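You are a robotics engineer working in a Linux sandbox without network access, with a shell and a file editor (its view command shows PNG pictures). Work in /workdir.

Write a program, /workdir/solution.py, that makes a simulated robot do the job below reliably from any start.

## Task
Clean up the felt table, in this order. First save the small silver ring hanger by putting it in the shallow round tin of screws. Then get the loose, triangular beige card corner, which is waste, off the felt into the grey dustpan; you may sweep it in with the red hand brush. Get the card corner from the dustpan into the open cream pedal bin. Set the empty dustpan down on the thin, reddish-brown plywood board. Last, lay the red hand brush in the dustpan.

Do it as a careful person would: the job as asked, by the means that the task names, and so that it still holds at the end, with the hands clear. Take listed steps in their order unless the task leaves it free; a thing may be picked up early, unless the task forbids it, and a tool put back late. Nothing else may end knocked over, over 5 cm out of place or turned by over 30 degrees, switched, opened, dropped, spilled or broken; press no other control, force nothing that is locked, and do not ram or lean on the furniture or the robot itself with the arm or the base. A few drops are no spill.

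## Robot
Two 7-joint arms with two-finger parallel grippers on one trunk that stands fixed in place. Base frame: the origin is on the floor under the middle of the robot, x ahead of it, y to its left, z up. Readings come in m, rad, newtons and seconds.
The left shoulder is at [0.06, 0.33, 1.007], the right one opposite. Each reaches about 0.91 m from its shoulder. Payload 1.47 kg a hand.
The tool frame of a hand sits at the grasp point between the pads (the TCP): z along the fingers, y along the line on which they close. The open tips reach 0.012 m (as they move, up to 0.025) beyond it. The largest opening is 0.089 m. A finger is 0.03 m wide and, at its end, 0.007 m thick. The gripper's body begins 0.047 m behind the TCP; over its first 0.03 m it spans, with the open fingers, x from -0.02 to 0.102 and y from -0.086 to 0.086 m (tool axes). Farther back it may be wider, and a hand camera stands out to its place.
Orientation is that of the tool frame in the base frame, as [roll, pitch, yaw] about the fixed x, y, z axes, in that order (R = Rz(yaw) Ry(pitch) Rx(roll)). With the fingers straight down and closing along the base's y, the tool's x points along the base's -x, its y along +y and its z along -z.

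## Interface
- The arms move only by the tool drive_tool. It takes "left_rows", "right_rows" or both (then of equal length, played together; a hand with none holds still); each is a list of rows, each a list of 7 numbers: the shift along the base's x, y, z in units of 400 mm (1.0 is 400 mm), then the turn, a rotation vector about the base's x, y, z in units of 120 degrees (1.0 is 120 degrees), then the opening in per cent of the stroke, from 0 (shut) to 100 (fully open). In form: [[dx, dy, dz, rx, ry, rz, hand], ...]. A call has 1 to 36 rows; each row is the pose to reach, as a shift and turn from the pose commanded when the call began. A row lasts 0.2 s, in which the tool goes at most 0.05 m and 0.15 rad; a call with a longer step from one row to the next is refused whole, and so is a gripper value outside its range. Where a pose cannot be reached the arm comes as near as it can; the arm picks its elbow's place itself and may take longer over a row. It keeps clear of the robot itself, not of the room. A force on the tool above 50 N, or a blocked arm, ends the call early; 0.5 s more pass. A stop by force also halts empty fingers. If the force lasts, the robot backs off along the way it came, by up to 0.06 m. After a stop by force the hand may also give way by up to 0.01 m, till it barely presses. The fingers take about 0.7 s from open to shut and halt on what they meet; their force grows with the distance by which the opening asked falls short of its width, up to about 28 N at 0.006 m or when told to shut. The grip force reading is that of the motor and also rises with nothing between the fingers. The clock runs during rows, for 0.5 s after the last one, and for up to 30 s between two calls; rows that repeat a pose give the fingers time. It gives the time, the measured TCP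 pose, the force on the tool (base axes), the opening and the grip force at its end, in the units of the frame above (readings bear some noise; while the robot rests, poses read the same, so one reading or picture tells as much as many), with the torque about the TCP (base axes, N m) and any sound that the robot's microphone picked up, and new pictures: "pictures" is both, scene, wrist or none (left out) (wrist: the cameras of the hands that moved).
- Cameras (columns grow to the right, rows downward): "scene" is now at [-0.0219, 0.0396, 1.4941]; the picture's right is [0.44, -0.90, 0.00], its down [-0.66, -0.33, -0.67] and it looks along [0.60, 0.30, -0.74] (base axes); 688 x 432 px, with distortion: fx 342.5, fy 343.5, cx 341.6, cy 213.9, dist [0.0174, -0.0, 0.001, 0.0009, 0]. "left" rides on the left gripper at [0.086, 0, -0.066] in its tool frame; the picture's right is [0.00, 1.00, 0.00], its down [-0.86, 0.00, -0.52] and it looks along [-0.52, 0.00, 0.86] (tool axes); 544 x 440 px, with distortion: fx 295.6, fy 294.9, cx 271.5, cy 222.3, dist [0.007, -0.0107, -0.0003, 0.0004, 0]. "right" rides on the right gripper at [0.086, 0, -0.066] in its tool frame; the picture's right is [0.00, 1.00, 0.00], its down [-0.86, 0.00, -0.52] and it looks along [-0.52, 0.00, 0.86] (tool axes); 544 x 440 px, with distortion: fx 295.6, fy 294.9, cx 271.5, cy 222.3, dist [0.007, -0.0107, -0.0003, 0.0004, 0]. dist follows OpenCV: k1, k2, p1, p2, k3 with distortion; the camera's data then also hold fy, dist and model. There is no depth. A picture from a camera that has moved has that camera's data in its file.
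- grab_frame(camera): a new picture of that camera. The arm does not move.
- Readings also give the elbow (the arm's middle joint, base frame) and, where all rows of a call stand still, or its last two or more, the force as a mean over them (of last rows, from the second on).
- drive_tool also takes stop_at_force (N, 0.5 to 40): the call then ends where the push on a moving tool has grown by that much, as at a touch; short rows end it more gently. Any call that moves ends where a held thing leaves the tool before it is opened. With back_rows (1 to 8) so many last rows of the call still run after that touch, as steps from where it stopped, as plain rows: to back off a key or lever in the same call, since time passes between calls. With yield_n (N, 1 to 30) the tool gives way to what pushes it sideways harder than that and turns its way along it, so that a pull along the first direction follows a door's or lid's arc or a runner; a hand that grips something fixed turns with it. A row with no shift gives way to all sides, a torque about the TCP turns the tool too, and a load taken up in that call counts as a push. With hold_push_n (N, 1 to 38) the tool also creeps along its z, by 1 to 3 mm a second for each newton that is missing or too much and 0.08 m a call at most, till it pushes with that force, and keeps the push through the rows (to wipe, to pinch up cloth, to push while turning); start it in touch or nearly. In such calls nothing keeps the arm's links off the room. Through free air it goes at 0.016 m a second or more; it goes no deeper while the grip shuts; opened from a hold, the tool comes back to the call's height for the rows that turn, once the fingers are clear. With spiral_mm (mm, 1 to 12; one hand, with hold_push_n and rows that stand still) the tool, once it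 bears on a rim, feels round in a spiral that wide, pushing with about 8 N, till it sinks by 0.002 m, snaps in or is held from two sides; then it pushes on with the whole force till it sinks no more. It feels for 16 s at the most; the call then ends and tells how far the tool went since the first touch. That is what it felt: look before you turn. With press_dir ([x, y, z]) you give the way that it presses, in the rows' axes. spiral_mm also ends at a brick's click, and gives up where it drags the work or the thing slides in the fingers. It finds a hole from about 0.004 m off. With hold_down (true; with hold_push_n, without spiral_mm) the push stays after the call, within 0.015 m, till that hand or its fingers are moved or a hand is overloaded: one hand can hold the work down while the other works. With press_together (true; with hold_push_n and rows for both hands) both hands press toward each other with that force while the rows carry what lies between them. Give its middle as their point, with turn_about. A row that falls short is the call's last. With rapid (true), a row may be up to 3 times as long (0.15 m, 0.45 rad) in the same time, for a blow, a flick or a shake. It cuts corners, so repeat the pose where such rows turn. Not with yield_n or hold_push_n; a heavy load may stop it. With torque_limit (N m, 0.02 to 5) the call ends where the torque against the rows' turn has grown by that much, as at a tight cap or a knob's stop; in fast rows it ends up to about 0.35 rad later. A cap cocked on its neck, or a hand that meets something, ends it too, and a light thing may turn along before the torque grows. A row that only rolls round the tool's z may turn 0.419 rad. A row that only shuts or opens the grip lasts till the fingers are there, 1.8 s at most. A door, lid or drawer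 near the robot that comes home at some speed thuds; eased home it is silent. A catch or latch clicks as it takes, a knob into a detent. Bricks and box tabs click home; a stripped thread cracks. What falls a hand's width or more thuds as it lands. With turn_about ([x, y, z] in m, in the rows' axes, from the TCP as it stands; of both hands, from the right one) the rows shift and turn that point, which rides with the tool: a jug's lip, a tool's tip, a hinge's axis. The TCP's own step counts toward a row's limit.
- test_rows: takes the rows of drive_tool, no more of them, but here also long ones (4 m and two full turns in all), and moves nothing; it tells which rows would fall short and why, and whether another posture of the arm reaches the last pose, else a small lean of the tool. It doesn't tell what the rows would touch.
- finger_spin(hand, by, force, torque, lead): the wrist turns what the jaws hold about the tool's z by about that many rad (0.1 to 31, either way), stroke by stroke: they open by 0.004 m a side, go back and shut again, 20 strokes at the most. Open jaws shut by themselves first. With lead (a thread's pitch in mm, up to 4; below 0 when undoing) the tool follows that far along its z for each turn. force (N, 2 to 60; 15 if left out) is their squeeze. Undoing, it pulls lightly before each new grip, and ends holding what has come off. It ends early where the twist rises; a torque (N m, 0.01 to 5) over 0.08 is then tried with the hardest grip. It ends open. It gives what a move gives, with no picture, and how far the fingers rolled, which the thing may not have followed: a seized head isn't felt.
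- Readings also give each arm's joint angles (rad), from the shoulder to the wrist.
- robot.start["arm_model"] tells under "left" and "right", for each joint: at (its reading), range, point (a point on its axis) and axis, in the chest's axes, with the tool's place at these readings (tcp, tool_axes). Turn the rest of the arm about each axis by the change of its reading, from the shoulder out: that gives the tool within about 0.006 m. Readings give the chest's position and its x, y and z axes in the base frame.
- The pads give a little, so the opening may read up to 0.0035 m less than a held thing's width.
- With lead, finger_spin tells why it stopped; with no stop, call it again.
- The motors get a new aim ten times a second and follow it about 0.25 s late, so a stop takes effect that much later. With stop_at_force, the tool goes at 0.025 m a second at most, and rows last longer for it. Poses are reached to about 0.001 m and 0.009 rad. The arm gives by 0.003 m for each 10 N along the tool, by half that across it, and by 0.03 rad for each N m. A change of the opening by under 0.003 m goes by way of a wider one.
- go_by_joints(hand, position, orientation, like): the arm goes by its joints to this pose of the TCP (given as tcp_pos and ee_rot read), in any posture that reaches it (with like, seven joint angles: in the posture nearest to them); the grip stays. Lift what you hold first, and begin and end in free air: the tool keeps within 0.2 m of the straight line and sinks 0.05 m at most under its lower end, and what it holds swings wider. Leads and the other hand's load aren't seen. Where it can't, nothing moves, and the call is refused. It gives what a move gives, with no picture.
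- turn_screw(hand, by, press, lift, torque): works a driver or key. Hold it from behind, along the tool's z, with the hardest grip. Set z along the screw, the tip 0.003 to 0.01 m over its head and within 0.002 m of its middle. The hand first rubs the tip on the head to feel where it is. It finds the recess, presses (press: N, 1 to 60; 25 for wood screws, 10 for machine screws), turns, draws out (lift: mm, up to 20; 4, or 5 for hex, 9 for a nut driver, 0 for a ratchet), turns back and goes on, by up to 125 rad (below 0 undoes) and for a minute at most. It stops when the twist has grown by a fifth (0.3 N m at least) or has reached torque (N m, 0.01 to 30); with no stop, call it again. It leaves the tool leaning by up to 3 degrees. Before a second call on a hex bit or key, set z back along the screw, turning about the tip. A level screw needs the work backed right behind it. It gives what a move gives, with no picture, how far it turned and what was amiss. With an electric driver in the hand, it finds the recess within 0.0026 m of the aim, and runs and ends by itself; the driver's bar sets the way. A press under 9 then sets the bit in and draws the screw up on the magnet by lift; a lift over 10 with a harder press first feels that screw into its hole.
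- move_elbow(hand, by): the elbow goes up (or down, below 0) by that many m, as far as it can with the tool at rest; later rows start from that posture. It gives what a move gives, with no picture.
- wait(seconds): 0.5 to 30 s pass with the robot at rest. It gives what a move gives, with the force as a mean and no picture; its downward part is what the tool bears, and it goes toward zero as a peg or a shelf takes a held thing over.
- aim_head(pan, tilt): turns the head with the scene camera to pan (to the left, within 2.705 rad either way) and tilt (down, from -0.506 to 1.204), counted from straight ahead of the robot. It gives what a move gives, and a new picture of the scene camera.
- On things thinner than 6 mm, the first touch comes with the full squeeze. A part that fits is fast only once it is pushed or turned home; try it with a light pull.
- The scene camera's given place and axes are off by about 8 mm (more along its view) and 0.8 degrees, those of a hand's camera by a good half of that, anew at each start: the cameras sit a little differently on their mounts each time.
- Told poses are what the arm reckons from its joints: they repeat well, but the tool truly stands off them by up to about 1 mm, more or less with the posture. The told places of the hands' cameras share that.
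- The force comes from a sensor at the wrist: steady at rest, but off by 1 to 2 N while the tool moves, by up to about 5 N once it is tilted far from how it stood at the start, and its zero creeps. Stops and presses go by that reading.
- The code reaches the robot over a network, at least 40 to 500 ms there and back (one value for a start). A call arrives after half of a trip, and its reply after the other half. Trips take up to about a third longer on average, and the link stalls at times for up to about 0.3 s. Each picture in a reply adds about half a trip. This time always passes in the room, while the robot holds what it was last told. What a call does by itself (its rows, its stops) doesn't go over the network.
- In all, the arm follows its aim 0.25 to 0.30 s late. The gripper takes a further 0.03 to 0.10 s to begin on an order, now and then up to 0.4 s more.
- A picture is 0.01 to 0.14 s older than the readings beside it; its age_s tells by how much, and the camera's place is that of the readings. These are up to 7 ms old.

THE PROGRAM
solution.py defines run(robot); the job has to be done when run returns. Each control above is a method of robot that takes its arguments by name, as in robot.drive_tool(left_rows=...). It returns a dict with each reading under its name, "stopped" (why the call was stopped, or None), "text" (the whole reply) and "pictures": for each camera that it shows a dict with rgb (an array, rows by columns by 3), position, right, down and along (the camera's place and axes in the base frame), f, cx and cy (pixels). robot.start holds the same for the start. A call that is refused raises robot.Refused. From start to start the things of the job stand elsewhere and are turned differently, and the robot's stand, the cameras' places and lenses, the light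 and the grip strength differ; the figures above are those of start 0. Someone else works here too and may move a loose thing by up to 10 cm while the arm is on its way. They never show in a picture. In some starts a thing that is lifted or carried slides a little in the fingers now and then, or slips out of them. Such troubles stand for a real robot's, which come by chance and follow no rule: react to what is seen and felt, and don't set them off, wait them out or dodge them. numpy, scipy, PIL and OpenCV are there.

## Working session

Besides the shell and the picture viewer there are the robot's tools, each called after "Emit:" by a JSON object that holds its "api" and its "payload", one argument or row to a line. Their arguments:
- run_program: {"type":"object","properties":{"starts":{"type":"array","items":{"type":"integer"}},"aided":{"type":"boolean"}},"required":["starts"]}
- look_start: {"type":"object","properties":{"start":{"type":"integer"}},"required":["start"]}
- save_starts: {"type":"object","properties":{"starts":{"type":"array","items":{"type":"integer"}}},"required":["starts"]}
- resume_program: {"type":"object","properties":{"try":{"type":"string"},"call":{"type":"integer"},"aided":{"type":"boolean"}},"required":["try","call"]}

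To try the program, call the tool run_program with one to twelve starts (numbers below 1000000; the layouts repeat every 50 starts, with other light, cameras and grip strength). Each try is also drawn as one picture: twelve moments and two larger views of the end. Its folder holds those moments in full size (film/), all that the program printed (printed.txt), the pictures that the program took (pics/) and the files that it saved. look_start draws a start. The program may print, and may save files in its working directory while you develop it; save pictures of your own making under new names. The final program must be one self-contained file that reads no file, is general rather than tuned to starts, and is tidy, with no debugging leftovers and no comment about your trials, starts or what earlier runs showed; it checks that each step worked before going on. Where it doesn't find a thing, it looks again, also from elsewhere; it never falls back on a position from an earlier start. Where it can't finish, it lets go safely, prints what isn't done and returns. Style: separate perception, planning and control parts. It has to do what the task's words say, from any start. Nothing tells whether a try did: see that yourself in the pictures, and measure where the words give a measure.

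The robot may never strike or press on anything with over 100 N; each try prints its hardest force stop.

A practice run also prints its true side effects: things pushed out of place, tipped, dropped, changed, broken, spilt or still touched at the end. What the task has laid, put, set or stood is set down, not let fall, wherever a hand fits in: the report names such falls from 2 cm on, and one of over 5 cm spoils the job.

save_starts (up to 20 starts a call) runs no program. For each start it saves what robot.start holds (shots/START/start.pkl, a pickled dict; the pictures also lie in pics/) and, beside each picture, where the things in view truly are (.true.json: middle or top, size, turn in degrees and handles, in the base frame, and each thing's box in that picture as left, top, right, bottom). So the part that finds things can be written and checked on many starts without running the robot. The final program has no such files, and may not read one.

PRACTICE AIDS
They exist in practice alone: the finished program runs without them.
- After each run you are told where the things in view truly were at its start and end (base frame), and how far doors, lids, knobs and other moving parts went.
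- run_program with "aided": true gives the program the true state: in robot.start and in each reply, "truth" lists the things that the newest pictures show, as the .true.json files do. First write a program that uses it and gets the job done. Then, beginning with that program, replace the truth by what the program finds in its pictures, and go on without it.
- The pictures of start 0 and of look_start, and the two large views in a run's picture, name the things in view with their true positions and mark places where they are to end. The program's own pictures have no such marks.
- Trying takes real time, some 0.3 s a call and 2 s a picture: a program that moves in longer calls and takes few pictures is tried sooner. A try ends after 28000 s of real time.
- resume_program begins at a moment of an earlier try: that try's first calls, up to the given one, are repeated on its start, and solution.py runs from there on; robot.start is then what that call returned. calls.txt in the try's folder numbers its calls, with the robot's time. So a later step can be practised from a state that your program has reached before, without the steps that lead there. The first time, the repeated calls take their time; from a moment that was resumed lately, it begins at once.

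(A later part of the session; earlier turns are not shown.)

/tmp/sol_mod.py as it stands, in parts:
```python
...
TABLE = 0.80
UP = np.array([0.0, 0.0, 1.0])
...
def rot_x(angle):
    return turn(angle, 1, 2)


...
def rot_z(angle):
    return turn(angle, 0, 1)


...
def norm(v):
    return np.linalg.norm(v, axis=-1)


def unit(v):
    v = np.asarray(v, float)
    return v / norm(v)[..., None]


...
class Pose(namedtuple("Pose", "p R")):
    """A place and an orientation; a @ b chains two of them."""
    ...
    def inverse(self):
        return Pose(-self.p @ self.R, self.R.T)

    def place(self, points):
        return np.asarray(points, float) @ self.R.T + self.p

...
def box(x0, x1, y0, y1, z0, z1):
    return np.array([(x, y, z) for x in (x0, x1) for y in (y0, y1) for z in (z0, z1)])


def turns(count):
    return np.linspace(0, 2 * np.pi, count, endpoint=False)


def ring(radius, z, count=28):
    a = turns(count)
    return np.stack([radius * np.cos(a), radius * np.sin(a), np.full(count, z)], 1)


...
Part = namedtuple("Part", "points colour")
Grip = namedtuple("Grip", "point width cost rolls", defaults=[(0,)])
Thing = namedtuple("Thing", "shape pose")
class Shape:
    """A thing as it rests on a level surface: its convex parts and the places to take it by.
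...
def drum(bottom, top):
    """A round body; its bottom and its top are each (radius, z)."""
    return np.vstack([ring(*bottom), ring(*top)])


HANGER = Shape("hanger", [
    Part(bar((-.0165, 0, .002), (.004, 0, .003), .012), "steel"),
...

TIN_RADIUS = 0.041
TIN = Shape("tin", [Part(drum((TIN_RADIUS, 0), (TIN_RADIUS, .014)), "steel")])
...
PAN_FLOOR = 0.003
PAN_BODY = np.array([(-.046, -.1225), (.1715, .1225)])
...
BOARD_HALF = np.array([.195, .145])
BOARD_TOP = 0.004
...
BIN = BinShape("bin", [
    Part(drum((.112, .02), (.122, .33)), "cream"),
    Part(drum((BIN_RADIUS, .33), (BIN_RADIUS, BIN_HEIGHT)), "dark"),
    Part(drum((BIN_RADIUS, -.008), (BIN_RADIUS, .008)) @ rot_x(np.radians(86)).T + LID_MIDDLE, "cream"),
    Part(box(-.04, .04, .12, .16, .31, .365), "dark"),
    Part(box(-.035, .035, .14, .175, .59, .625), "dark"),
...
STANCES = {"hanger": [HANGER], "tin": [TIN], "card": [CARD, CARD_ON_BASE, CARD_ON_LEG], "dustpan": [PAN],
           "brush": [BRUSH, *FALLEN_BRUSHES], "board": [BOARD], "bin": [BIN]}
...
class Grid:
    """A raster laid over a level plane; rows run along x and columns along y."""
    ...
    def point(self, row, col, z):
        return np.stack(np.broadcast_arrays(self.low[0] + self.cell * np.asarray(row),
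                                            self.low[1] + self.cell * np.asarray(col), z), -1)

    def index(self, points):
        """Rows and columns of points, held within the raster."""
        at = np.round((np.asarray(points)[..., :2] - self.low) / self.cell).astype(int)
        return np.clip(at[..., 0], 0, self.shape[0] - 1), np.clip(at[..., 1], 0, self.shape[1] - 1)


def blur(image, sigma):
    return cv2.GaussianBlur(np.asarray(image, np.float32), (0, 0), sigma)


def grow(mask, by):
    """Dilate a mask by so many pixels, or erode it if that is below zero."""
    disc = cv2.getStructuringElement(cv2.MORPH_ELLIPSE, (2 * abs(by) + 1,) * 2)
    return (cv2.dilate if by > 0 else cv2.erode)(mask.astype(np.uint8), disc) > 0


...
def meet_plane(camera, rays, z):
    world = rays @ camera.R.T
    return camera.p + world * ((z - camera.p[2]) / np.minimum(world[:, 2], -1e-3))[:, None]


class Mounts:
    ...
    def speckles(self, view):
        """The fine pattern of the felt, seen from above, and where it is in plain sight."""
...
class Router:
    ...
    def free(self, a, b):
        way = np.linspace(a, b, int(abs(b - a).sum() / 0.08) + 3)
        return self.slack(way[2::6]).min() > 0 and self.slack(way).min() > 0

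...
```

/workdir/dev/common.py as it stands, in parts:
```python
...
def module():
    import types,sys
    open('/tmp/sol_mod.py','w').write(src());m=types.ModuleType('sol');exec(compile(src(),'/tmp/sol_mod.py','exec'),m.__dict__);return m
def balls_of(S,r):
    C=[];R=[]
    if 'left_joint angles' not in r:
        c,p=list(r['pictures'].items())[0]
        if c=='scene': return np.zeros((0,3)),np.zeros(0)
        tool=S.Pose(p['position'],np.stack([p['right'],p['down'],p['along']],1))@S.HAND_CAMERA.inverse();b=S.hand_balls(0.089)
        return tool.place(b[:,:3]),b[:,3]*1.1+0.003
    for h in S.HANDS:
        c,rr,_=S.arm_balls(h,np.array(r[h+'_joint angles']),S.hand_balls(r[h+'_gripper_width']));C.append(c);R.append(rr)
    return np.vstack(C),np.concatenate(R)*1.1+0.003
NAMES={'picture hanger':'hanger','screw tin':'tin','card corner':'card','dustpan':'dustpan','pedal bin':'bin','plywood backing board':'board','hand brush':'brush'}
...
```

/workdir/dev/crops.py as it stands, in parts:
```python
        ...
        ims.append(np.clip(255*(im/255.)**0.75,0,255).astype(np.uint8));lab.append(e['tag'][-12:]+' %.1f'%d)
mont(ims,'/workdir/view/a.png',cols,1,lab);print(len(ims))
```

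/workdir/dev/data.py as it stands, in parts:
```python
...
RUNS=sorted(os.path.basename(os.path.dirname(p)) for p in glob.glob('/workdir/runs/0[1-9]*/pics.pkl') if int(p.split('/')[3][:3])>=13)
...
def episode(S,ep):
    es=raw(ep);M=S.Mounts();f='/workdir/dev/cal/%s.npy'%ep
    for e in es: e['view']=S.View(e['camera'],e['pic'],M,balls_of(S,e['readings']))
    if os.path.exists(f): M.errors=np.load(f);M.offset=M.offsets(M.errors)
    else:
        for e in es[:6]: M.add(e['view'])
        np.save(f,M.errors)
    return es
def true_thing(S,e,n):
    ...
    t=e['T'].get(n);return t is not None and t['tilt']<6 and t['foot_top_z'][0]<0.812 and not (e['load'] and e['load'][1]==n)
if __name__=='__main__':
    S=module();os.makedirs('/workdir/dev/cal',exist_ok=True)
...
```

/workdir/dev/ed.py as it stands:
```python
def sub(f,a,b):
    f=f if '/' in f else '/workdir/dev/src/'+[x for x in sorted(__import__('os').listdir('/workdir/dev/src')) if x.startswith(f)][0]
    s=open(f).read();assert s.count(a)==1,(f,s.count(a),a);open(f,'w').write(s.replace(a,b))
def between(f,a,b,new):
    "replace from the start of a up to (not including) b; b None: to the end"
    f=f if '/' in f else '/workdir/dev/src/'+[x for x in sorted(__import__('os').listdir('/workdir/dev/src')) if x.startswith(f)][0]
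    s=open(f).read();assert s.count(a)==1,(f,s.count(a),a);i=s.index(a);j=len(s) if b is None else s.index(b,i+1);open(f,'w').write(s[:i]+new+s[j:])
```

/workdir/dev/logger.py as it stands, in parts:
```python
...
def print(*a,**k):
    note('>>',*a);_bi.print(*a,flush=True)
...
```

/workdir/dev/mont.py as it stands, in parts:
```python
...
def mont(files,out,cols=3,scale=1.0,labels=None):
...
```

```bash
cd /workdir/dev; python3 - <<'E'
from ed import *
between('30','class View:','def meet_plane','''ANY = (-9, -8, 8, 9)
# For each colour, the bounds (none, full, full, none) on brightness, red, yellow and red less yellow.
COLOURS = {
    "felt": ((-9, -8, .25, .5), (-.16, -.1, .06, .12), (-.3, -.2, .07, .14), ANY),
    "dark": ((-9, -8, .3, .6), (-.2, -.12, .1, .18), (-.3, -.2, .15, .25), ANY),
    "grey": ((-.05, .25, 8, 9), (-.13, -.07, .04, .09), (-.2, -.12, .03, .08), ANY),
    "steel": ((.05, .35, 8, 9), (-.17, -.12, .04, .09), (-.12, -.06, .11, .17), ANY),
    "cream": ((.45, .8, 8, 9), (-.12, -.07, .06, .1), (-.01, .03, .15, .21), ANY),
    "wood": ((-.4, -.1, 8, 9), (.05, .13, .48, .6), (-.1, -.03, .42, .5), (-.03, .02, .22, .32)),
    "card": ((-.5, -.1, 1.3, 1.5), (.05, .1, .2, .26), (.1, .16, .36, .45), (-.26, -.19, -.05, -.01)),
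    "red": (ANY, (.35, .6, 8, 9), ANY, (.25, .42, 8, 9)),
    "bristle": ((-.5, .1, 8, 9), (-.03, .01, .15, .3), (.07, .13, .36, .45), (-9, -8, -.09, -.04)),
    "gold": (ANY, (.03, .1, .5, .6), (.4, .5, 8, 9), (-9, -8, -.15, -.08)),
}


def paint(image, outline, value):
    if outline is not None:
        cv2.fillConvexPoly(image, cv2.convexHull(np.round(outline * 8).astype(np.int32)), value, shift=3)


class View:
    """One picture without its lens distortion, the camera's place, and what the robot leaves in sight."""

    NEAR = 0.03

    def __init__(self, camera, picture, mounts, robot_balls):
        self.camera, self.mounts = camera, mounts
        axes = np.stack([picture[k] for k in ("right", "down", "along")], 1)
        self.told = Pose(np.array(picture["position"]), Rotation.from_matrix(axes).as_matrix())
        self.focal = np.array([picture["f"], picture.get("fy", picture["f"])])
        self.centre = np.array([picture["cx"], picture["cy"]])
        self.size = picture["rgb"].shape[:2]
        lens = np.vstack([np.column_stack([np.diag(self.focal), self.centre]), UP])
        dist = np.array(picture.get("dist", np.zeros(5)), float)
        self.rgb, framed = (cv2.undistort(np.ascontiguousarray(image), lens, dist)
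                            for image in (picture["rgb"], np.ones(self.size, np.float32)))
        self.free = grow(framed > 0.99, -1) & ~self.cover(*robot_balls)
        self.likenesses = {}

    @property
    def pose(self):
        return self.told @ self.mounts.offset[self.camera]

    def pixels(self, local):
        """Pixels of points given in the camera's frame; those behind it lie far outside."""
        return np.clip(local[..., :2] / np.maximum(local[..., 2:], 1e-4), -50, 50) * self.focal + self.centre

    def project(self, points):
        return self.pixels(self.pose.local(points))

    def outline(self, local):
        """The pixels that span a convex body given in the camera's frame; None if it lies behind."""
        ahead = local[:, 2] > self.NEAR
        if ahead.all():
            return self.pixels(local)
        if not ahead.any():
            return None
        front, back = local[ahead][:, None], local[~ahead][None]
        cuts = front + (back - front) * (front[..., 2:] - self.NEAR) / (front[..., 2:] - back[..., 2:])
        return self.pixels(np.vstack([local[ahead], cuts.reshape(-1, 3)]))

    def on_plane(self, pixels, z):
        flat = (np.asarray(pixels, float) - self.centre) / self.focal
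        return meet_plane(self.pose, np.column_stack([flat, np.ones(len(flat))]), z)

    def cover(self, centres, radii):
        """The mask of the pixels that balls cover."""
        mask = np.zeros(self.size, np.uint8)
        for centre, radius in zip(self.pose.local(centres), radii):
            if norm(centre) > 1.2 * radius:
                side = unit(np.cross(centre, [0.01, 1.0, 0.0]))
                axes = np.stack([side, np.cross(unit(centre), side), unit(centre)])
                wide = radius / np.sqrt(1 - (radius / norm(centre)) ** 2)
                paint(mask, self.outline(centre + ring(wide, 0, 12) @ axes), 1)
        return mask > 0

    def shadow(self, things, above, margin=0.005):
        """The mask of the pixels taken up by those parts of some things that reach above a height."""
        mask = np.zeros(self.size, np.uint8)
        for shape, pose in things:
            for part in shape.parts:
                points = pose.place(part.points)
                if points[:, 2].max() > above:
                    swollen = part.points + margin * np.sign(part.points - part.points.mean(0))
                    paint(mask, self.outline(self.pose.local(pose.place(swollen))), 1)
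        return mask > 0

    def sample(self, image, points):
        """The values of an image at a raster of points, and zero where these are out of sight."""
        uv = self.project(points).astype(np.float32)
        return cv2.remap(np.asarray(image, np.float32), uv[..., 0], uv[..., 1], cv2.INTER_LINEAR)

    @cached_property
    def colour(self):
        """Logarithms of brightness, red over green and green over blue, all taken from the felt's."""
        r, g, b = np.moveaxis(np.log(blur(self.rgb, 0.6) + 5), 2, 0)
        colour = np.stack([(r + 2 * g + b) / 4, blur(r - g, 0.7), blur(g - b, 0.7)])
        rows, cols = (a.ravel() for a in np.mgrid[0:self.size[0]:6, 0:self.size[1]:6])
        spots = self.on_plane(np.stack([cols, rows], 1), TABLE)
        near = self.free[rows, cols] & (spots[:, 0] > 0.15) & (norm(spots[:, :2]) < 1.2)
        values = colour[:, rows, cols].T
        grey = near & (abs(values[:, 1:] - 0.04).max(1) < 0.13) & (values[:, 0] < np.log(105))
        if grey.sum() < 40:
            return colour - np.array([np.log(50), 0.05, 0.04], np.float32)[:, None, None]
        values = values[grey]
        values = values[values[:, 0] < np.percentile(values[:, 0], 25) + 0.5]
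        return colour - np.median(values, 0)[:, None, None]

    def likeness(self, colour):
        """How much each pixel looks like a named colour, from 0 to 1."""
        if colour not in self.likenesses:
            light, red, yellow = self.colour
            ramps = [np.minimum((value - a) / (b - a), (d - value) / (d - c))
                     for value, (a, b, c, d) in zip((light, red, yellow, red - yellow), COLOURS[colour])]
            self.likenesses[colour] = np.clip(np.minimum.reduce(ramps), 0, 1)
        return self.likenesses[colour]

    @cached_property
    def felt(self):
        """The mask of what looks like felt, with its speckles."""
        return cv2.medianBlur(self.likeness("felt"), 5) > 0.2


''')
E
cat > src/35_fit.py <<'E'


# ======================================================================================
# Perception: finding things by their outlines and colours
# ======================================================================================

# fill: the share of the outline that has the right colours; clear: the share of its surroundings
# that shows what should lie beneath; seen: the share of the thing that the best picture shows.
Sighting = namedtuple("Sighting", "thing score fill clear seen")

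TABLE_GRID = ((0.05, -1.05), (1.25, 1.05))


def covers(thing, low, high, point):
    local = thing.pose.local(point)[:2]
    return bool((local > low).all() and (local < high).all())


def level_at(point, things):
    """The height of what a thing at this point rests on."""
    if "dustpan" in things and covers(things["dustpan"], *PAN_BODY, point):
        return things["dustpan"].pose.p[2] + PAN_FLOOR
    if "board" in things and covers(things["board"], -BOARD_HALF, BOARD_HALF, point):
        return TABLE + BOARD_TOP
    return TABLE


def resting(shape, x, y, yaw, others):
    """A thing at a place on the table, at the height of what lies there."""
    if shape.name in ("board", "bin"):
        return Thing(shape, Pose.flat(x, y, yaw))
    return Thing(shape, Pose.flat(x, y, yaw, level_at(Pose.flat(x, y, yaw).place(shape.middle), others)))


class Backdrop:
    """What one picture would show without a certain thing, and where that thing would be hidden."""

    def __init__(self, view, shape, level, others):
        above = level + shape.highs[:, 2].max() / 3
        self.view, self.open = view, view.free & ~view.shadow(others.values(), above)
        self.match = view.likeness("felt")
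        flat = [(pose.place(part.points), part.colour) for other, pose in others.values() for part in other.parts]
        for points, colour in sorted(flat, key=lambda entry: entry[0][:, 2].max()):
            if points[:, 2].max() <= above + 0.004:
                area = np.zeros(view.size, np.uint8)
                paint(area, view.outline(view.pose.local(points)), 1)
                self.match = np.where(area, view.likeness(colour), self.match)

    def evidence(self, colour):
        """How much each pixel speaks for a colour rather than for the backdrop, from -1 to 1."""
        like = self.view.likeness(colour)
        return (like - np.maximum(self.match, 1 - like)) * self.open


class Window:
    """The part of a picture round a thing, scaled to suit the thing's size."""

    def __init__(self, backdrop, thing):
        self.backdrop, self.view, self.camera, self.shape = backdrop, backdrop.view, backdrop.view.pose, thing.shape
        radius, middle = self.shape.radius, thing.pose.place(self.shape.middle)
        self.rim = np.clip(0.3 * radius, 0.008, 0.02)
        low, high = self.shape.lows.min(0) - 0.03, self.shape.highs.max(0) + 0.03
        bounds = drum((radius + 0.03, 0), (radius + 0.03, high[2])) if self.shape is BIN else box(*np.ravel((low, high), "F"))
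        span = self.view.outline(self.camera.local(thing.pose.place(bounds)))
        limits = np.array(self.view.size[::-1]) - 1
        self.low, high = np.clip([span.min(0), span.max(0)] if span is not None else np.zeros((2, 2)), 0, limits)
        self.depth = max(self.camera.local(middle)[2], 0.1)
        self.scale = min(self.depth / self.view.focal[0] / max(radius / 70, 0.0006), 3.0)
        self.size = tuple(((high - self.low) * self.scale).astype(int) + 1)
        self.colours = sorted({part.colour for part in self.shape.parts})
        self.evidence = [self.cut(backdrop.evidence(colour)) for colour in self.colours]

    def cut(self, image):
        image = np.asarray(image, np.float32)
        to_image = np.column_stack([np.eye(2) / self.scale, self.low])
        return cv2.warpAffine(blur(image, 0.4 / self.scale) if self.scale < 0.7 else image, to_image, self.size,
                              flags=cv2.INTER_LINEAR | cv2.WARP_INVERSE_MAP)

    def labels(self, pose):
        """For each pixel, which of the thing's colours it would show: 1, 2, ..., or 0 for none."""
        seen_from = self.camera.inverse() @ pose
        labels = np.zeros(self.size[::-1], np.uint8)
        for k in np.argsort(-norm(seen_from.place(self.shape.lows + self.shape.highs) + seen_from.p)):
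            points, colour = self.shape.parts[k]
            outline = self.view.outline(seen_from.place(points))
            if outline is not None:
                paint(labels, (outline - self.low) * self.scale, 1 + self.colours.index(colour))
        return labels

    def score(self, pose):
        """The evidence for a pose, in pixels of the picture."""
        labels = self.labels(pose)
        return sum(evidence[labels == k + 1].sum() for k, evidence in enumerate(self.evidence)) / self.scale ** 2

    def tally(self, pose):
        """Pixels in sight within the outline and those that fit; the same round it; the share in sight."""
        labels, in_sight = self.labels(pose), self.cut(self.backdrop.open) > 0.5
        inside = fitting = 0.0
        for k, colour in enumerate(self.colours):
            if colour != "dark":
                area = (labels == k + 1) & in_sight
                inside, fitting = inside + area.sum(), fitting + (self.evidence[k][area].sum() + area.sum()) / 2
        rim = self.rim * self.view.focal[0] / self.depth * self.scale
        away = cv2.distanceTransform((labels == 0).astype(np.uint8), cv2.DIST_L2, 3)
        around = (away > 0.3 * rim) & (away < 1.3 * rim) & in_sight
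        counts = np.array([inside, fitting, around.sum(), self.cut(self.backdrop.match)[around].sum()])
        return counts / self.scale ** 2, share_in_sight(self.backdrop, Thing(self.shape, pose))


def share_in_sight(backdrop, thing):
    points = thing.pose.place(0.8 * thing.shape.skin + 0.2 * thing.shape.middle)
    return float(backdrop.view.sample(backdrop.open, points[None]).mean())


def fit(thing, backdrops, others, anchored=False):
    """Move and turn a thing till its outline fits the pictures best; None if they do not show it."""
    shape, level = thing.shape, thing.pose.p[2]
    windows = [Window(backdrop, thing) for backdrop in backdrops if share_in_sight(backdrop, thing) > 0.1]
    if not windows:
        return None
    arm = 0.6 * norm(shape.corners[:, :2]).max()
    start = np.array([*thing.pose.p[:2], thing.pose.yaw * arm])
    area = sum(np.count_nonzero(window.labels(thing.pose)) / window.scale ** 2 for window in windows)

    def score(state):
        pose = Pose.flat(state[0], state[1], state[2] / arm, level)
        pull = anchored * 0.03 * area * np.minimum(abs(state - start) / 0.03, 1).sum()
        return sum(window.score(pose) for window in windows) - pull

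    state = climb(score, start, min(0.012, 0.25 * shape.radius), rot_z(thing.pose.yaw).T)
    found = resting(shape, state[0], state[1], state[2] / arm, others)
    counts, shares = zip(*(window.tally(found.pose) for window in windows))
    inside, fitting, around, clear = np.sum(counts, 0)
    return Sighting(found, score(state), fitting / max(inside, 20), clear / max(around, 20), max(shares))


def climb(score, state, step, axes):
    """A local maximum, found by trial steps that shrink."""
    best = score(state)
    for _ in range(60):
        before = state
        for axis in axes:
            for trial in (state + step * axis, state - step * axis):
                value = score(trial)
                if value > best:
                    best, state = value, trial
                    break
        if state is before:
            step /= 2
            if step < 0.0003:
                break
        elif score(2 * state - before) > best:
            state = 2 * state - before
            best = score(state)
    return state


def rough_places(shape, backdrops, others, bounds, count):
    """The places where the pictures, laid flat, best match the thing's plan."""
    cell = np.clip(shape.radius / 14, 0.002, 0.012)
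    grid = Grid(*bounds, cell)
    half = int(norm(shape.corners[:, :2]).max() / cell) + 6
    layers = {}
    for part, low, high in zip(shape.parts, shape.lows[:, 2], shape.highs[:, 2]):
        layers.setdefault((part.colour, round((0.7 * low + 0.3 * high) / 0.012) * 0.012), []).append(part)
    maps = {key: flat_map(backdrops, grid.points(TABLE + key[1]), key[0]) for key in layers}
    stray = np.maximum(next(iter(maps.values())), 0)
    yaws = turns(1 if shape is TIN else 12 if shape.radius < 0.03 else 24)
    scores = np.zeros((len(yaws), *grid.shape), np.float32)
    for score, yaw in zip(scores, yaws):
        whole = np.zeros((2 * half + 1,) * 2, bool)
        for key, parts in layers.items():
            plan = np.zeros(whole.shape, np.uint8)
            for part in parts:
                paint(plan, (part.points @ rot_z(yaw).T)[:, 1::-1] / cell + half, 1)
            score += cv2.filter2D(maps[key], -1, plan.astype(np.float32), borderType=cv2.BORDER_CONSTANT)
            whole |= plan > 0
        if shape is not BIN:
            rim = (grow(whole, 5) & ~grow(whole, 2)).astype(np.float32)
            score -= cv2.filter2D(stray, -1, rim * 1.5 * whole.sum() / rim.sum(), borderType=cv2.BORDER_CONSTANT)
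    best = scores.max(0)
    for _ in range(count):
        row, col = np.unravel_index(best.argmax(), best.shape)
        if best[row, col] <= 0:
            return
        yield resting(shape, *grid.point(row, col, TABLE)[:2], yaws[scores[:, row, col].argmax()], others)
        cv2.circle(best, (int(col), int(row)), int(min(shape.radius, 0.07) / cell), 0, -1)


def flat_map(backdrops, points, colour):
    """The evidence for a colour at a raster of points, from all pictures, the nearer ones counting more."""
    total, weight = 0.0, 0.05
    for backdrop in backdrops:
        near = 1 / np.maximum(norm(points - backdrop.view.pose.p), 0.3) ** 2
        total = total + near * backdrop.view.sample(backdrop.evidence(colour), points)
        weight = weight + near * backdrop.view.sample(backdrop.open, points)
    return (total / weight).astype(np.float32)
E
cat > tfind.py <<'E'
from data import *
S=module();names=sys.argv[1].split(',');eps=[int(a) if a.isdigit() else a for a in sys.argv[2:]]
def err(th,tr):
    sym={'board':np.pi,'tin':1e-6}.get(th.shape.name,2*np.pi);d=(th.pose.yaw-tr.pose.yaw+sym/2)%sym-sym/2
    return np.linalg.norm((th.pose.p-tr.pose.p)[:2])*1000,np.degrees(d)
for ep in eps:
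    es=[e for e in episode(S,ep) if e['stage']=='survey'];T={n:true_thing(S,es[0],n) for n in S.STANCES};T={n:t for n,t in T.items() if t}
    for n in names:
        t0=time.time();order=['bin','dustpan','board','card','tin','brush','hanger'];others={k:T[k] for k in order[:order.index(n)] if k in T};sh=S.STANCES[n][0]
        B=[S.Backdrop(e['view'],sh,0.8,others) for e in es];out=[]
        for c in S.rough_places(sh,B,others,S.TABLE_GRID,3):
            s=S.fit(c,B,others)
            if s: out.append(s)
        print(ep,n,'%.1fs'%(time.time()-t0),' | '.join('e%4.0f %4.0f s%5d f%.2f c%.2f v%.1f'%(*(err(s.thing,T[n]) if n in T else (0,0)),s.score,s.fill,s.clear,s.seen) for s in out),flush=True)
E
OMP_NUM_THREADS=1 timeout 500 python3 tfind.py bin,dustpan,board,card,tin,brush,hanger 0 1 9 013_start2 013_start9
```

```text
0 bin 1.0s e 645 -141 s 1858 f0.70 c0.60 v0.3 | e 490 -152 s 1962 f0.84 c0.36 v0.2 | e 498  -16 s 2054 f0.87 c0.24 v0.2
0 dustpan 0.4s e   1   -0 s20358 f0.92 c0.89 v1.0 | e  70 -179 s16101 f0.84 c0.84 v1.0 | e 823  117 s 3889 f0.88 c0.38 v1.0
0 board 0.2s e   7   -0 s18044 f0.88 c0.96 v1.0 | e   6   -0 s18041 f0.88 c0.95 v1.0 | e   5   -1 s17549 f0.90 c0.98 v1.0
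0 card 0.6s e   7   -1 s 1337 f0.92 c0.89 v1.0 | e 835  -12 s  800 f0.87 c0.40 v1.0 | e 859  -92 s  793 f0.95 c0.45 v1.0
0 tin 0.2s e   7    0 s 1480 f0.83 c1.00 v1.0 | e 454   -0 s  912 f0.88 c0.38 v1.0 | e 210   -0 s  421 f0.65 c0.95 v1.0
0 brush 0.2s e  10    0 s 1446 f0.90 c0.63 v0.7 | e 129 -179 s 1348 f0.90 c0.56 v0.5 | e 131 -178 s 1350 f0.91 c0.56 v0.5
0 hanger 0.9s e 796   93 s   92 f0.99 c0.32 v1.0 | e 756   69 s   33 f0.82 c0.84 v1.0 | e1078  -93 s   39 f0.96 c0.00 v0.7
1 bin 0.4s e  10    2 s20732 f0.96 c0.52 v0.9 | e   9  164 s20712 f1.00 c0.75 v0.8 | e  10    3 s21098 f0.96 c0.48 v0.9
1 dustpan 0.4s e   7    1 s14899 f0.94 c0.95 v1.0 | e  75 -179 s11869 f0.87 c0.90 v1.0 | e 810 -144 s 7995 f0.87 c0.16 v1.0
1 board 0.1s e   7    1 s21428 f0.97 c0.92 v1.0 | e   9    1 s21395 f0.96 c0.92 v1.0 | e   7    0 s21456 f0.97 c0.95 v1.0
1 card 0.6s e   1   -0 s 1620 f0.97 c0.95 v1.0 | e1008  168 s  118 f0.91 c0.14 v0.9 | e 891   61 s  195 f0.84 c0.67 v1.0
1 tin 0.2s e   2    0 s 2559 f0.87 c0.99 v1.0 | e 863    0 s  785 f0.90 c0.00 v1.0 | e 864    0 s  787 f0.90 c0.00 v1.0
1 brush 0.2s e  12   -0 s  441 f0.83 c0.94 v1.0 | e 105  179 s  206 f0.67 c0.79 v0.9 | e 415   97 s  329 f0.61 c0.22 v1.0
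1 hanger 0.9s e 798   96 s   30 f0.95 c0.34 v1.0 | e1373  120 s   28 f0.94 c0.10 v0.6 | e1014   90 s  175 f0.99 c0.07 v1.0
9 bin 0.5s e  22   -3 s22821 f0.92 c0.43 v0.9 | e  28   -8 s21966 f0.89 c0.42 v0.9 | e  20   -2 s22793 f0.92 c0.44 v0.9
9 dustpan 0.3s e  13   -0 s12941 f0.95 c0.96 v1.0 | e  82 -180 s10146 f0.84 c0.90 v1.0 | e  44   44 s 8107 f0.81 c0.73 v1.0
9 board 0.1s e  36   10 s 7081 f0.90 c0.58 v0.8 | e  38   10 s 7083 f0.90 c0.58 v0.8 | e  44   10 s 6983 f0.92 c0.55 v0.8
9 card 0.6s e  16    9 s  156 f0.74 c0.86 v1.0 | e 894  -11 s  423 f0.96 c0.33 v1.0 | e 960  -81 s  105 f0.91 c0.00 v1.0
9 tin 0.2s e  19   -0 s  190 f0.78 c0.88 v1.0 | e 233    0 s  234 f0.99 c0.31 v1.0 | e 368   -0 s  683 f0.88 c0.32 v1.0
9 brush 0.2s e   0    0 s   20 f0.54 c0.40 v0.2
9 hanger 0.9s e 480  -44 s   22 f0.97 c0.33 v1.0 | e 197   28 s   73 f0.93 c0.68 v0.7 | e 476  -48 s   31 f0.99 c0.33 v1.0
013_start2 bin 0.6s e  10    0 s60915 f0.99 c0.55 v1.0 | e   9   -3 s60825 f0.99 c0.54 v1.0 | e   7   -3 s60599 f0.99 c0.56 v1.0
013_start2 dustpan 0.5s e   2    0 s35121 f0.95 c0.98 v1.0 | e  73 -180 s28219 f0.86 c0.93 v1.0 | e 854  121 s 6304 f0.92 c0.09 v1.0
013_start2 board 0.2s e   2    0 s35620 f0.98 c0.96 v1.0 | e   2   -0 s35457 f0.98 c0.96 v1.0 | e   1   -0 s34807 f0.98 c0.95 v1.0
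013_start2 card 0.7s e   3   -0 s 1764 f0.94 c0.94 v1.0 | e 676   19 s  368 f0.92 c0.00 v1.0 | e 462 -113 s  936 f0.86 c0.67 v1.0
013_start2 tin 0.2s e   2   -0 s 3109 f0.89 c0.99 v1.0 | e 777    0 s 1035 f0.91 c0.00 v1.0 | e 777   -0 s 1036 f0.91 c0.00 v1.0
013_start2 brush 0.3s e   6    1 s 1724 f0.84 c0.63 v0.9 | e 119  179 s 1367 f0.83 c0.68 v0.8 | e 497 -103 s  446 f0.56 c0.27 v1.0
013_start2 hanger 1.0s e 766   49 s  124 f0.81 c0.80 v1.0 | e1112   -4 s   77 f0.97 c0.18 v1.0 | e 887 -178 s   81 f0.85 c0.37 v1.0
013_start9 bin 0.6s e  15   -5 s41095 f0.92 c0.44 v0.9 | e  12   -4 s41776 f0.93 c0.43 v0.9 | e  14   -3 s41680 f0.93 c0.43 v1.0
013_start9 dustpan 0.5s e   4   -0 s20322 f0.95 c0.94 v1.0 | e  84  179 s15908 f0.84 c0.88 v1.0 | e  57 -146 s14287 f0.80 c0.81 v1.0
013_start9 board 0.2s e  34    9 s10811 f0.87 c0.63 v0.8 | e  32    9 s10812 f0.87 c0.65 v0.8 | e  30    7 s10841 f0.87 c0.68 v0.9
013_start9 card 0.7s e   5   -1 s  494 f0.80 c0.86 v1.0 | e 890  -41 s  807 f0.93 c0.23 v1.0 | e 963  -73 s  293 f0.71 c0.00 v1.0
013_start9 tin 0.3s e  10   -0 s  682 f0.84 c0.86 v1.0 | e 220   -0 s  677 f1.00 c0.27 v1.0 | e 221   -0 s  678 f1.00 c0.28 v1.0
013_start9 brush 0.2s e 951  -23 s  117 f0.59 c0.41 v0.2
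013_start9 hanger 0.9s e 470  -54 s   65 f0.98 c0.26 v1.0 | e 213   15 s  102 f0.91 c0.76 v0.6 | e 472  -45 s   88 f1.00 c0.26 v1.0
```

```bash
cd /workdir/dev; cat > show.py <<'E'
from data import *; from mont import mont
def draw(S,v,things,col=(0,255,0),im=None):
    im=np.clip(255*(v.rgb/255.)**0.75,0,255).astype(np.uint8) if im is None else im
    for sh,pose in things:
        for p in sh.parts:
            o=v.outline(v.pose.local(pose.place(p.points)))
            if o is not None: cv2.polylines(im,[cv2.convexHull(np.round(o*8).astype(np.int32))],True,col,1,cv2.LINE_AA,3)
    return im
def gray(a,lo=-1,hi=1): return np.repeat((np.clip((a-lo)/(hi-lo),0,1)*255).astype(np.uint8)[...,None],3,2)
if __name__=='__main__':
    S=module();ims=[];n,col=sys.argv[1:3]
    for a in sys.argv[3:]:
        ep,k=a.split(':');ep=int(ep) if ep.isdigit() else ep;e=episode(S,ep)[int(k)];v=e['view'];t=true_thing(S,e,n)
        im=draw(S,v,[t]);im[~v.free]//=2;ims+=[im,gray(S.Backdrop(v,t.shape,.8,{}).evidence(col))]
    mont(ims,'/workdir/view/a.png',4,0.7,['']*len(ims))
E
python3 show.py bin cream 0:0 0:1 1:0 1:1 013_start9:3 013_start2:3; cp ../view/a.png ../view/b.png; python3 show.py board wood 9:0 9:2 013_start9:3 0:0 0:1 1:1
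```

```text
(no output)
```

View /workdir/view/b.png

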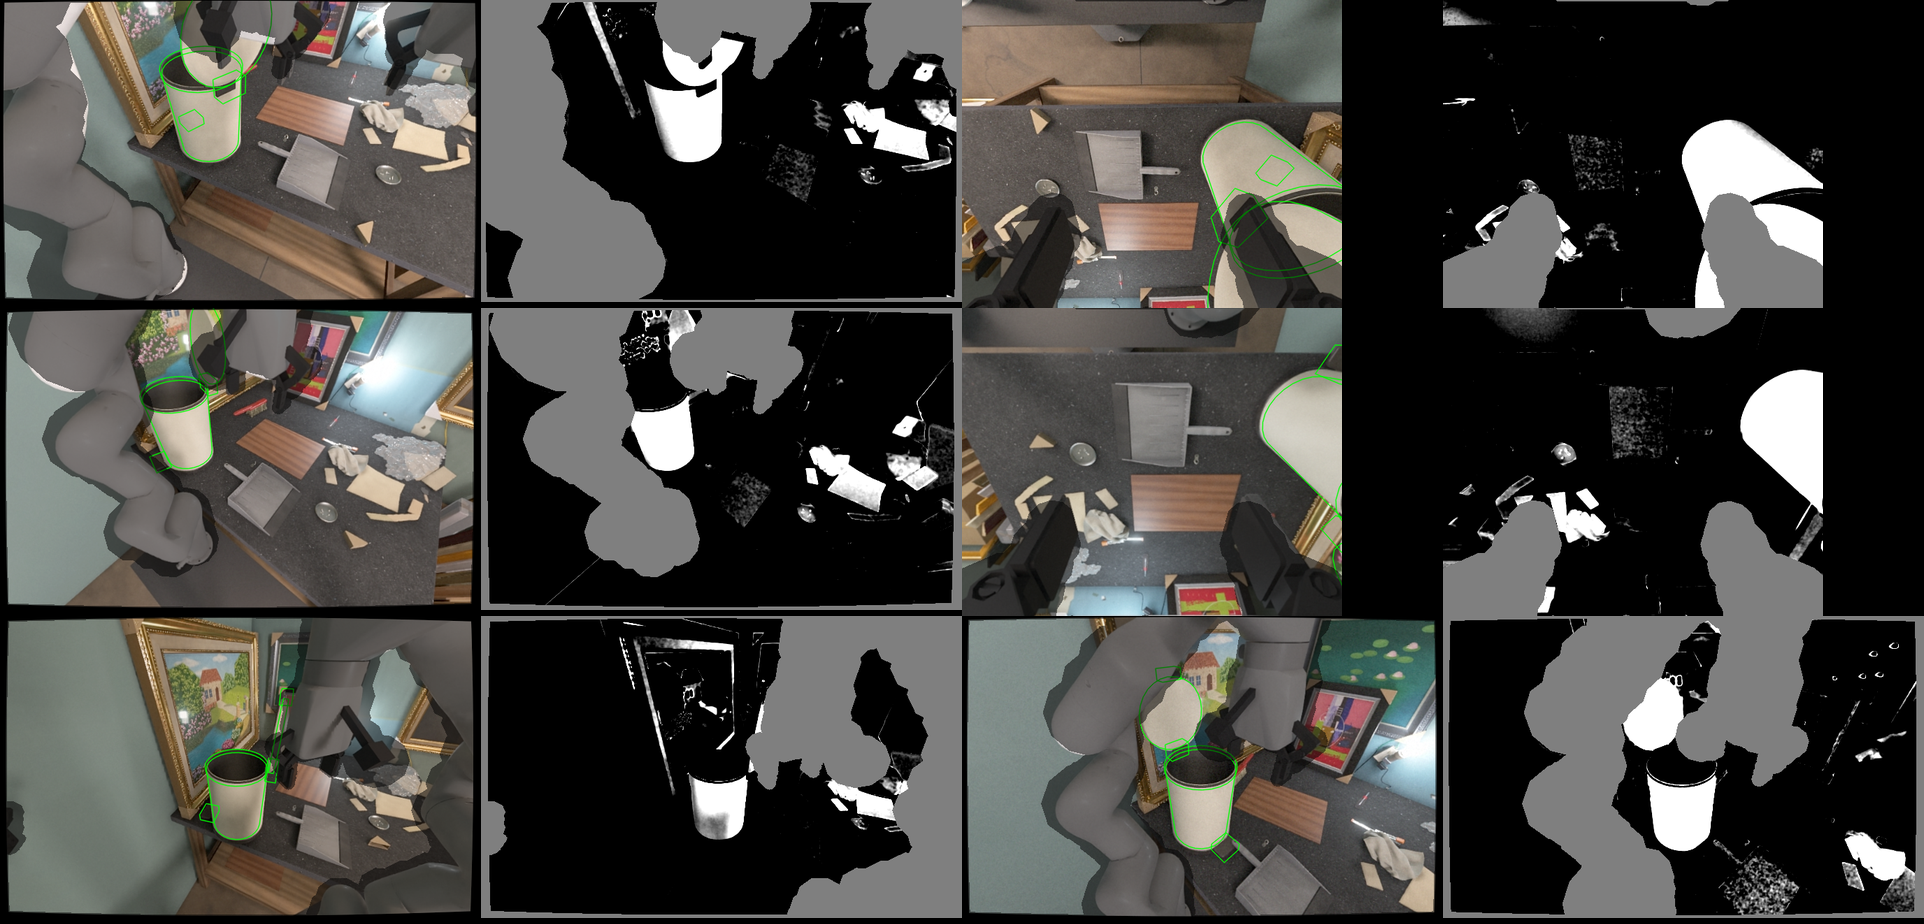

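View /workdir/view/a.png

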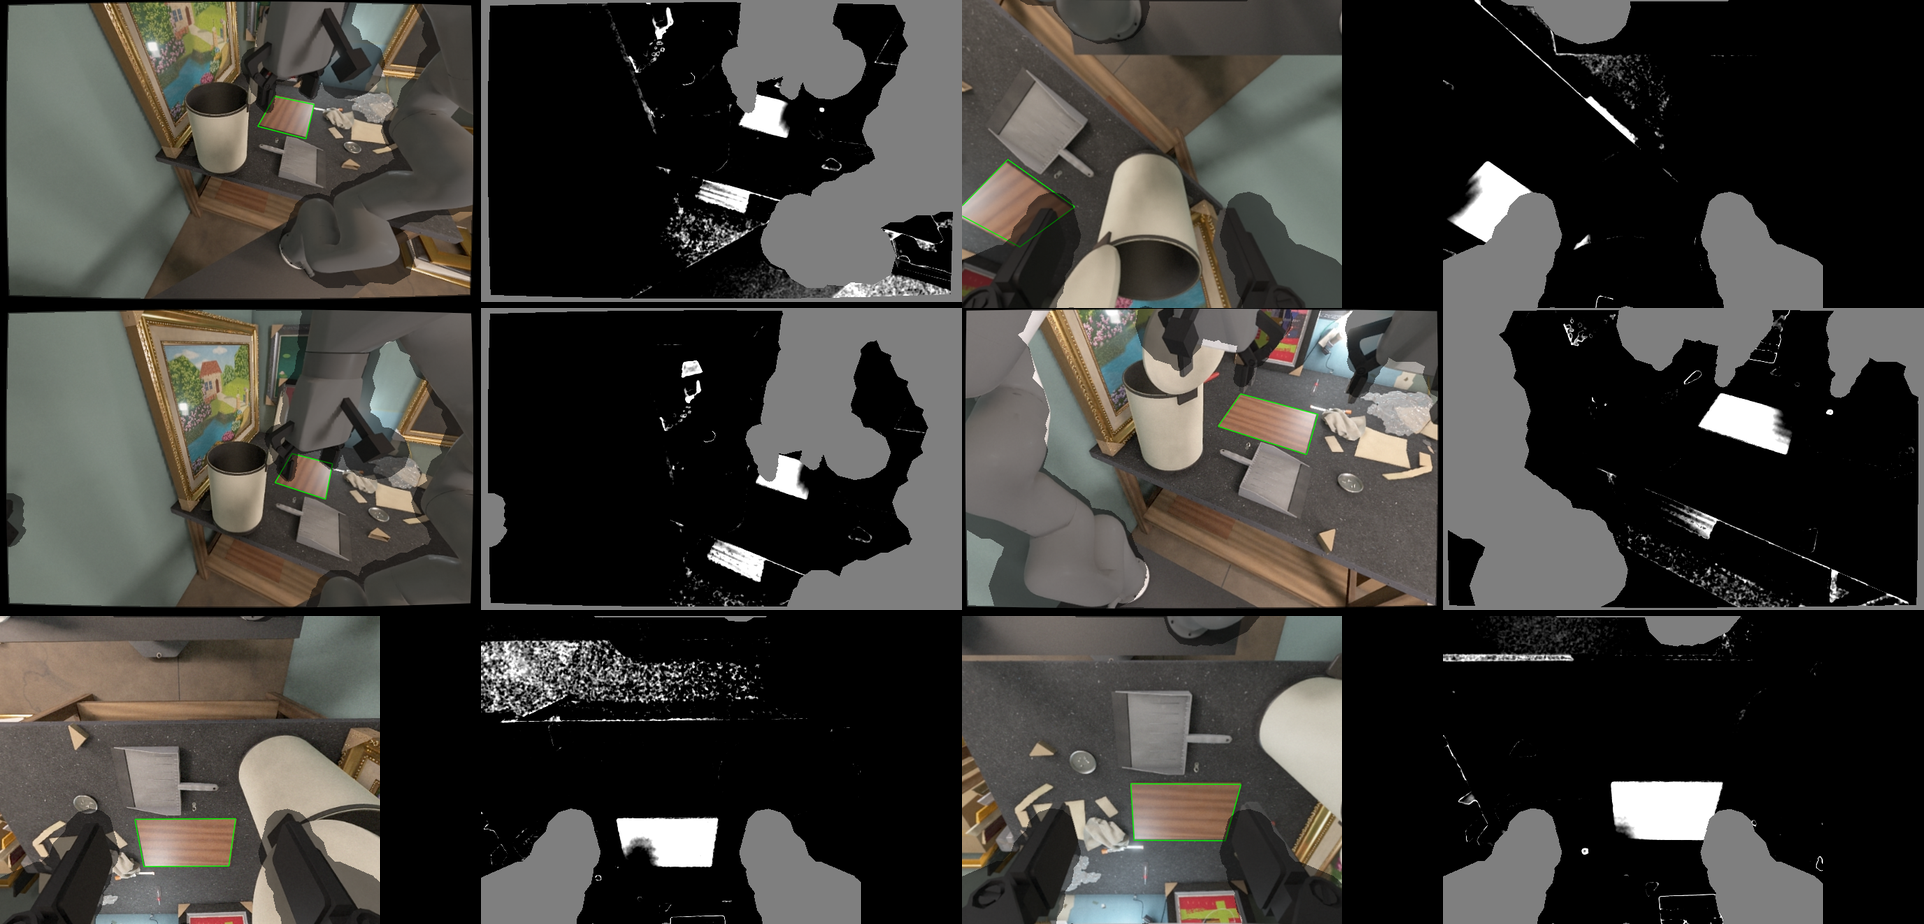

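```bash
cd /workdir/dev; python3 - <<'E'
from ed import *
sub('30','''    "card": ((-.5''','''    "sheen": ((1.0, 1.3, 8, 9), (-.04, 0, .2, .3), (-.2, -.12, .05, .12), (-.03, 0, .22, .32)),
    "card": ((-.5''')
between('30','    def likeness(self','    @cached_property\n    def felt','''    def likeness(self, colour):
        """How much each pixel looks like a named colour, from 0 to 1."""
        if colour not in self.likenesses:
            self.likenesses[colour] = (self.standing_out() if colour == "mirror" else
                                       np.maximum(self.within("wood"), self.within("sheen")) if colour == "wood" else
                                       self.within(colour))
        return self.likenesses[colour]

    def within(self, colour):
        light, red, yellow = self.colour
        ramps = [np.minimum((value - a) / (b - a), (d - value) / (d - c))
                 for value, (a, b, c, d) in zip((light, red, yellow, red - yellow), COLOURS[colour])]
        return np.clip(np.minimum.reduce(ramps), 0, 1)

    def standing_out(self):
        """How much each pixel differs from what lies round it; a shadow on the felt does not count."""
        size = 2 * int(0.03 * self.focal[0] / max(self.pose.p[2] - TABLE, 0.12)) + 1
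        light, red = self.colour[:2]
        usual_light, usual_red = (
            (cv2.medianBlur(np.clip(128 + gain * value, 0, 255).astype(np.uint8), size) - np.float32(127.5)) / gain
            for value, gain in ((light, 50), (red, 100)))
        contrast = np.maximum(light - usual_light, (usual_light - light) * (usual_light > 0.4))
        contrast = np.maximum(contrast, 1.5 * (usual_red - red))
        return np.clip((contrast - 0.1) / 0.25, 0, 1) * np.clip((0.2 - red) / 0.08, 0, 1)

''')
sub('30','colour - np.median(values, 0)[:, None, None]','colour - np.median(values, 0)[:, None, None]')
sub('35','''                self.match = np.where(area, view.likeness(colour), self.match)
''','''                self.match = np.where(area, view.likeness(colour), self.match)
        if shape is HANGER:
            self.match = self.match * (1 - view.likeness("mirror"))
''')
between('20','HANGER = Shape','TIN_RADIUS =','''def wire(a, b):
    return np.vstack([box(-.001, .001, -.001, .001, -.001, .001) + end for end in (a, b)])


HANGER = Shape("hanger", [
    Part(np.vstack([box(-.012, .004, -.006, .006, 0, .002), ring(.0055, .001, 8) - (.0115, 0, 0)]), "mirror"),
    *(Part(wire(a, b) * (1, side, 1), "mirror") for side in (-1, 1) for a, b in (
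        ((.003, .006, .002), (.011, .007, .010)), ((.011, .007, .010), (.015, 0, .013)))),
], [Grip((.004, 0, .002), .016, 0), Grip((.010, 0, .002), .016, .2)], leans=(0, 12, 25))

''')
sub('/workdir/dev/common.py','np.concatenate(R)*1.1+0.003','np.concatenate(R)*1.1')
E
cat > ovl2.py <<'E'
from show import *
S=module();n=sys.argv[1];half=float(sys.argv[2]);px=int(sys.argv[3]);cols=int(sys.argv[4]);dmax=float(sys.argv[5]);eps=[int(a) if a.isdigit() else a for a in sys.argv[6:]]
ims=[];lab=[]
for ep in eps:
    for e in episode(S,ep):
        if not resting(e,n): continue
        v=e['view'];th=true_thing(S,e,n);c=th.pose.place(th.shape.middle);uv=v.project(c);u,w=int(uv[0]),int(uv[1]);d=np.linalg.norm(c-v.pose.p)
        if not(0<=u<v.size[1] and 0<=w<v.size[0]) or not v.free[w,u] or d>dmax: continue
        others={k:true_thing(S,e,k) for k in S.STANCES if k!=n and resting(e,k)}
        s=S.fit(th,[S.Backdrop(v,th.shape,th.pose.p[2],others)],others,True)
        k=px/(2*half*v.focal[0]/v.pose.local(c)[2]);M=np.array([[k,0,px/2-k*uv[0]],[0,k,px/2-k*uv[1]]])
        im=cv2.warpAffine(np.clip(255*(v.rgb/255.)**0.75,0,255).astype(np.uint8),M,(px,px),flags=cv2.INTER_CUBIC)
        for t,col in ((th,(0,255,0)),(s and s.thing,(255,0,0))):
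            for p in t.shape.parts if t else ():
                o=v.outline(v.pose.local(t.pose.place(p.points)))
                if o is not None: cv2.polylines(im,[cv2.convexHull(np.round((o*k+M[:,2])*8).astype(np.int32))],True,col,1,cv2.LINE_AA,3)
        ims.append(im);lab.append(e['tag'][-12:]+(' f%.2f c%.2f'%(s.fill,s.clear) if s else ''))
mont(ims,'/workdir/view/a.png',cols,1,lab);print(len(ims))
E
OMP_NUM_THREADS=1 python3 ovl2.py hanger 0.025 200 8 0.3 $(ls ../runs | grep ^013_)
cat > gbin.py <<'E'
from data import *
from scipy.optimize import minimize
S=module();W=[]
for ep in list(range(0,40,2))+RUNS[:8]:
    for e in episode(S,ep)[:5]:
        t=true_thing(S,e,'bin');B=S.Backdrop(e['view'],t.shape,.8,{})
        if S.share_in_sight(B,t)>0.3: W.append((S.Window(B,t),t))
print(len(W))
def sc(x):
    r0,z0,r1,z1,lr,ly,lz,la=x;P=list(S.BIN.parts)
    P[0]=S.Part(S.drum((r0,z0),(r1,z1)),'cream');P[1]=S.Part(S.drum((.125,z1),(.125,.345)),'dark');P[2]=S.Part(S.drum((lr,-.008),(lr,.008))@S.rot_x(np.radians(86)+la*5).T+(0,ly,lz),'cream')
    sh=S.Shape('bin',P);tot=0
    for w,t in W: w.shape=sh;tot+=w.score(t.pose)*w.depth**2
    return tot
x=np.array([.112,.02,.122,.33,.125,.148,.474,0]);print(sc(x));x=S.climb(sc,x,0.004,np.eye(8));print(x.round(4),sc(x))
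E
OMP_NUM_THREADS=1 timeout 500 python3 gbin.py
```

```text
16
67
268663.95642865327
[ 0.119   0.023   0.12    0.3425  0.1225  0.14    0.473  -0.001 ] 294606.218350836
```

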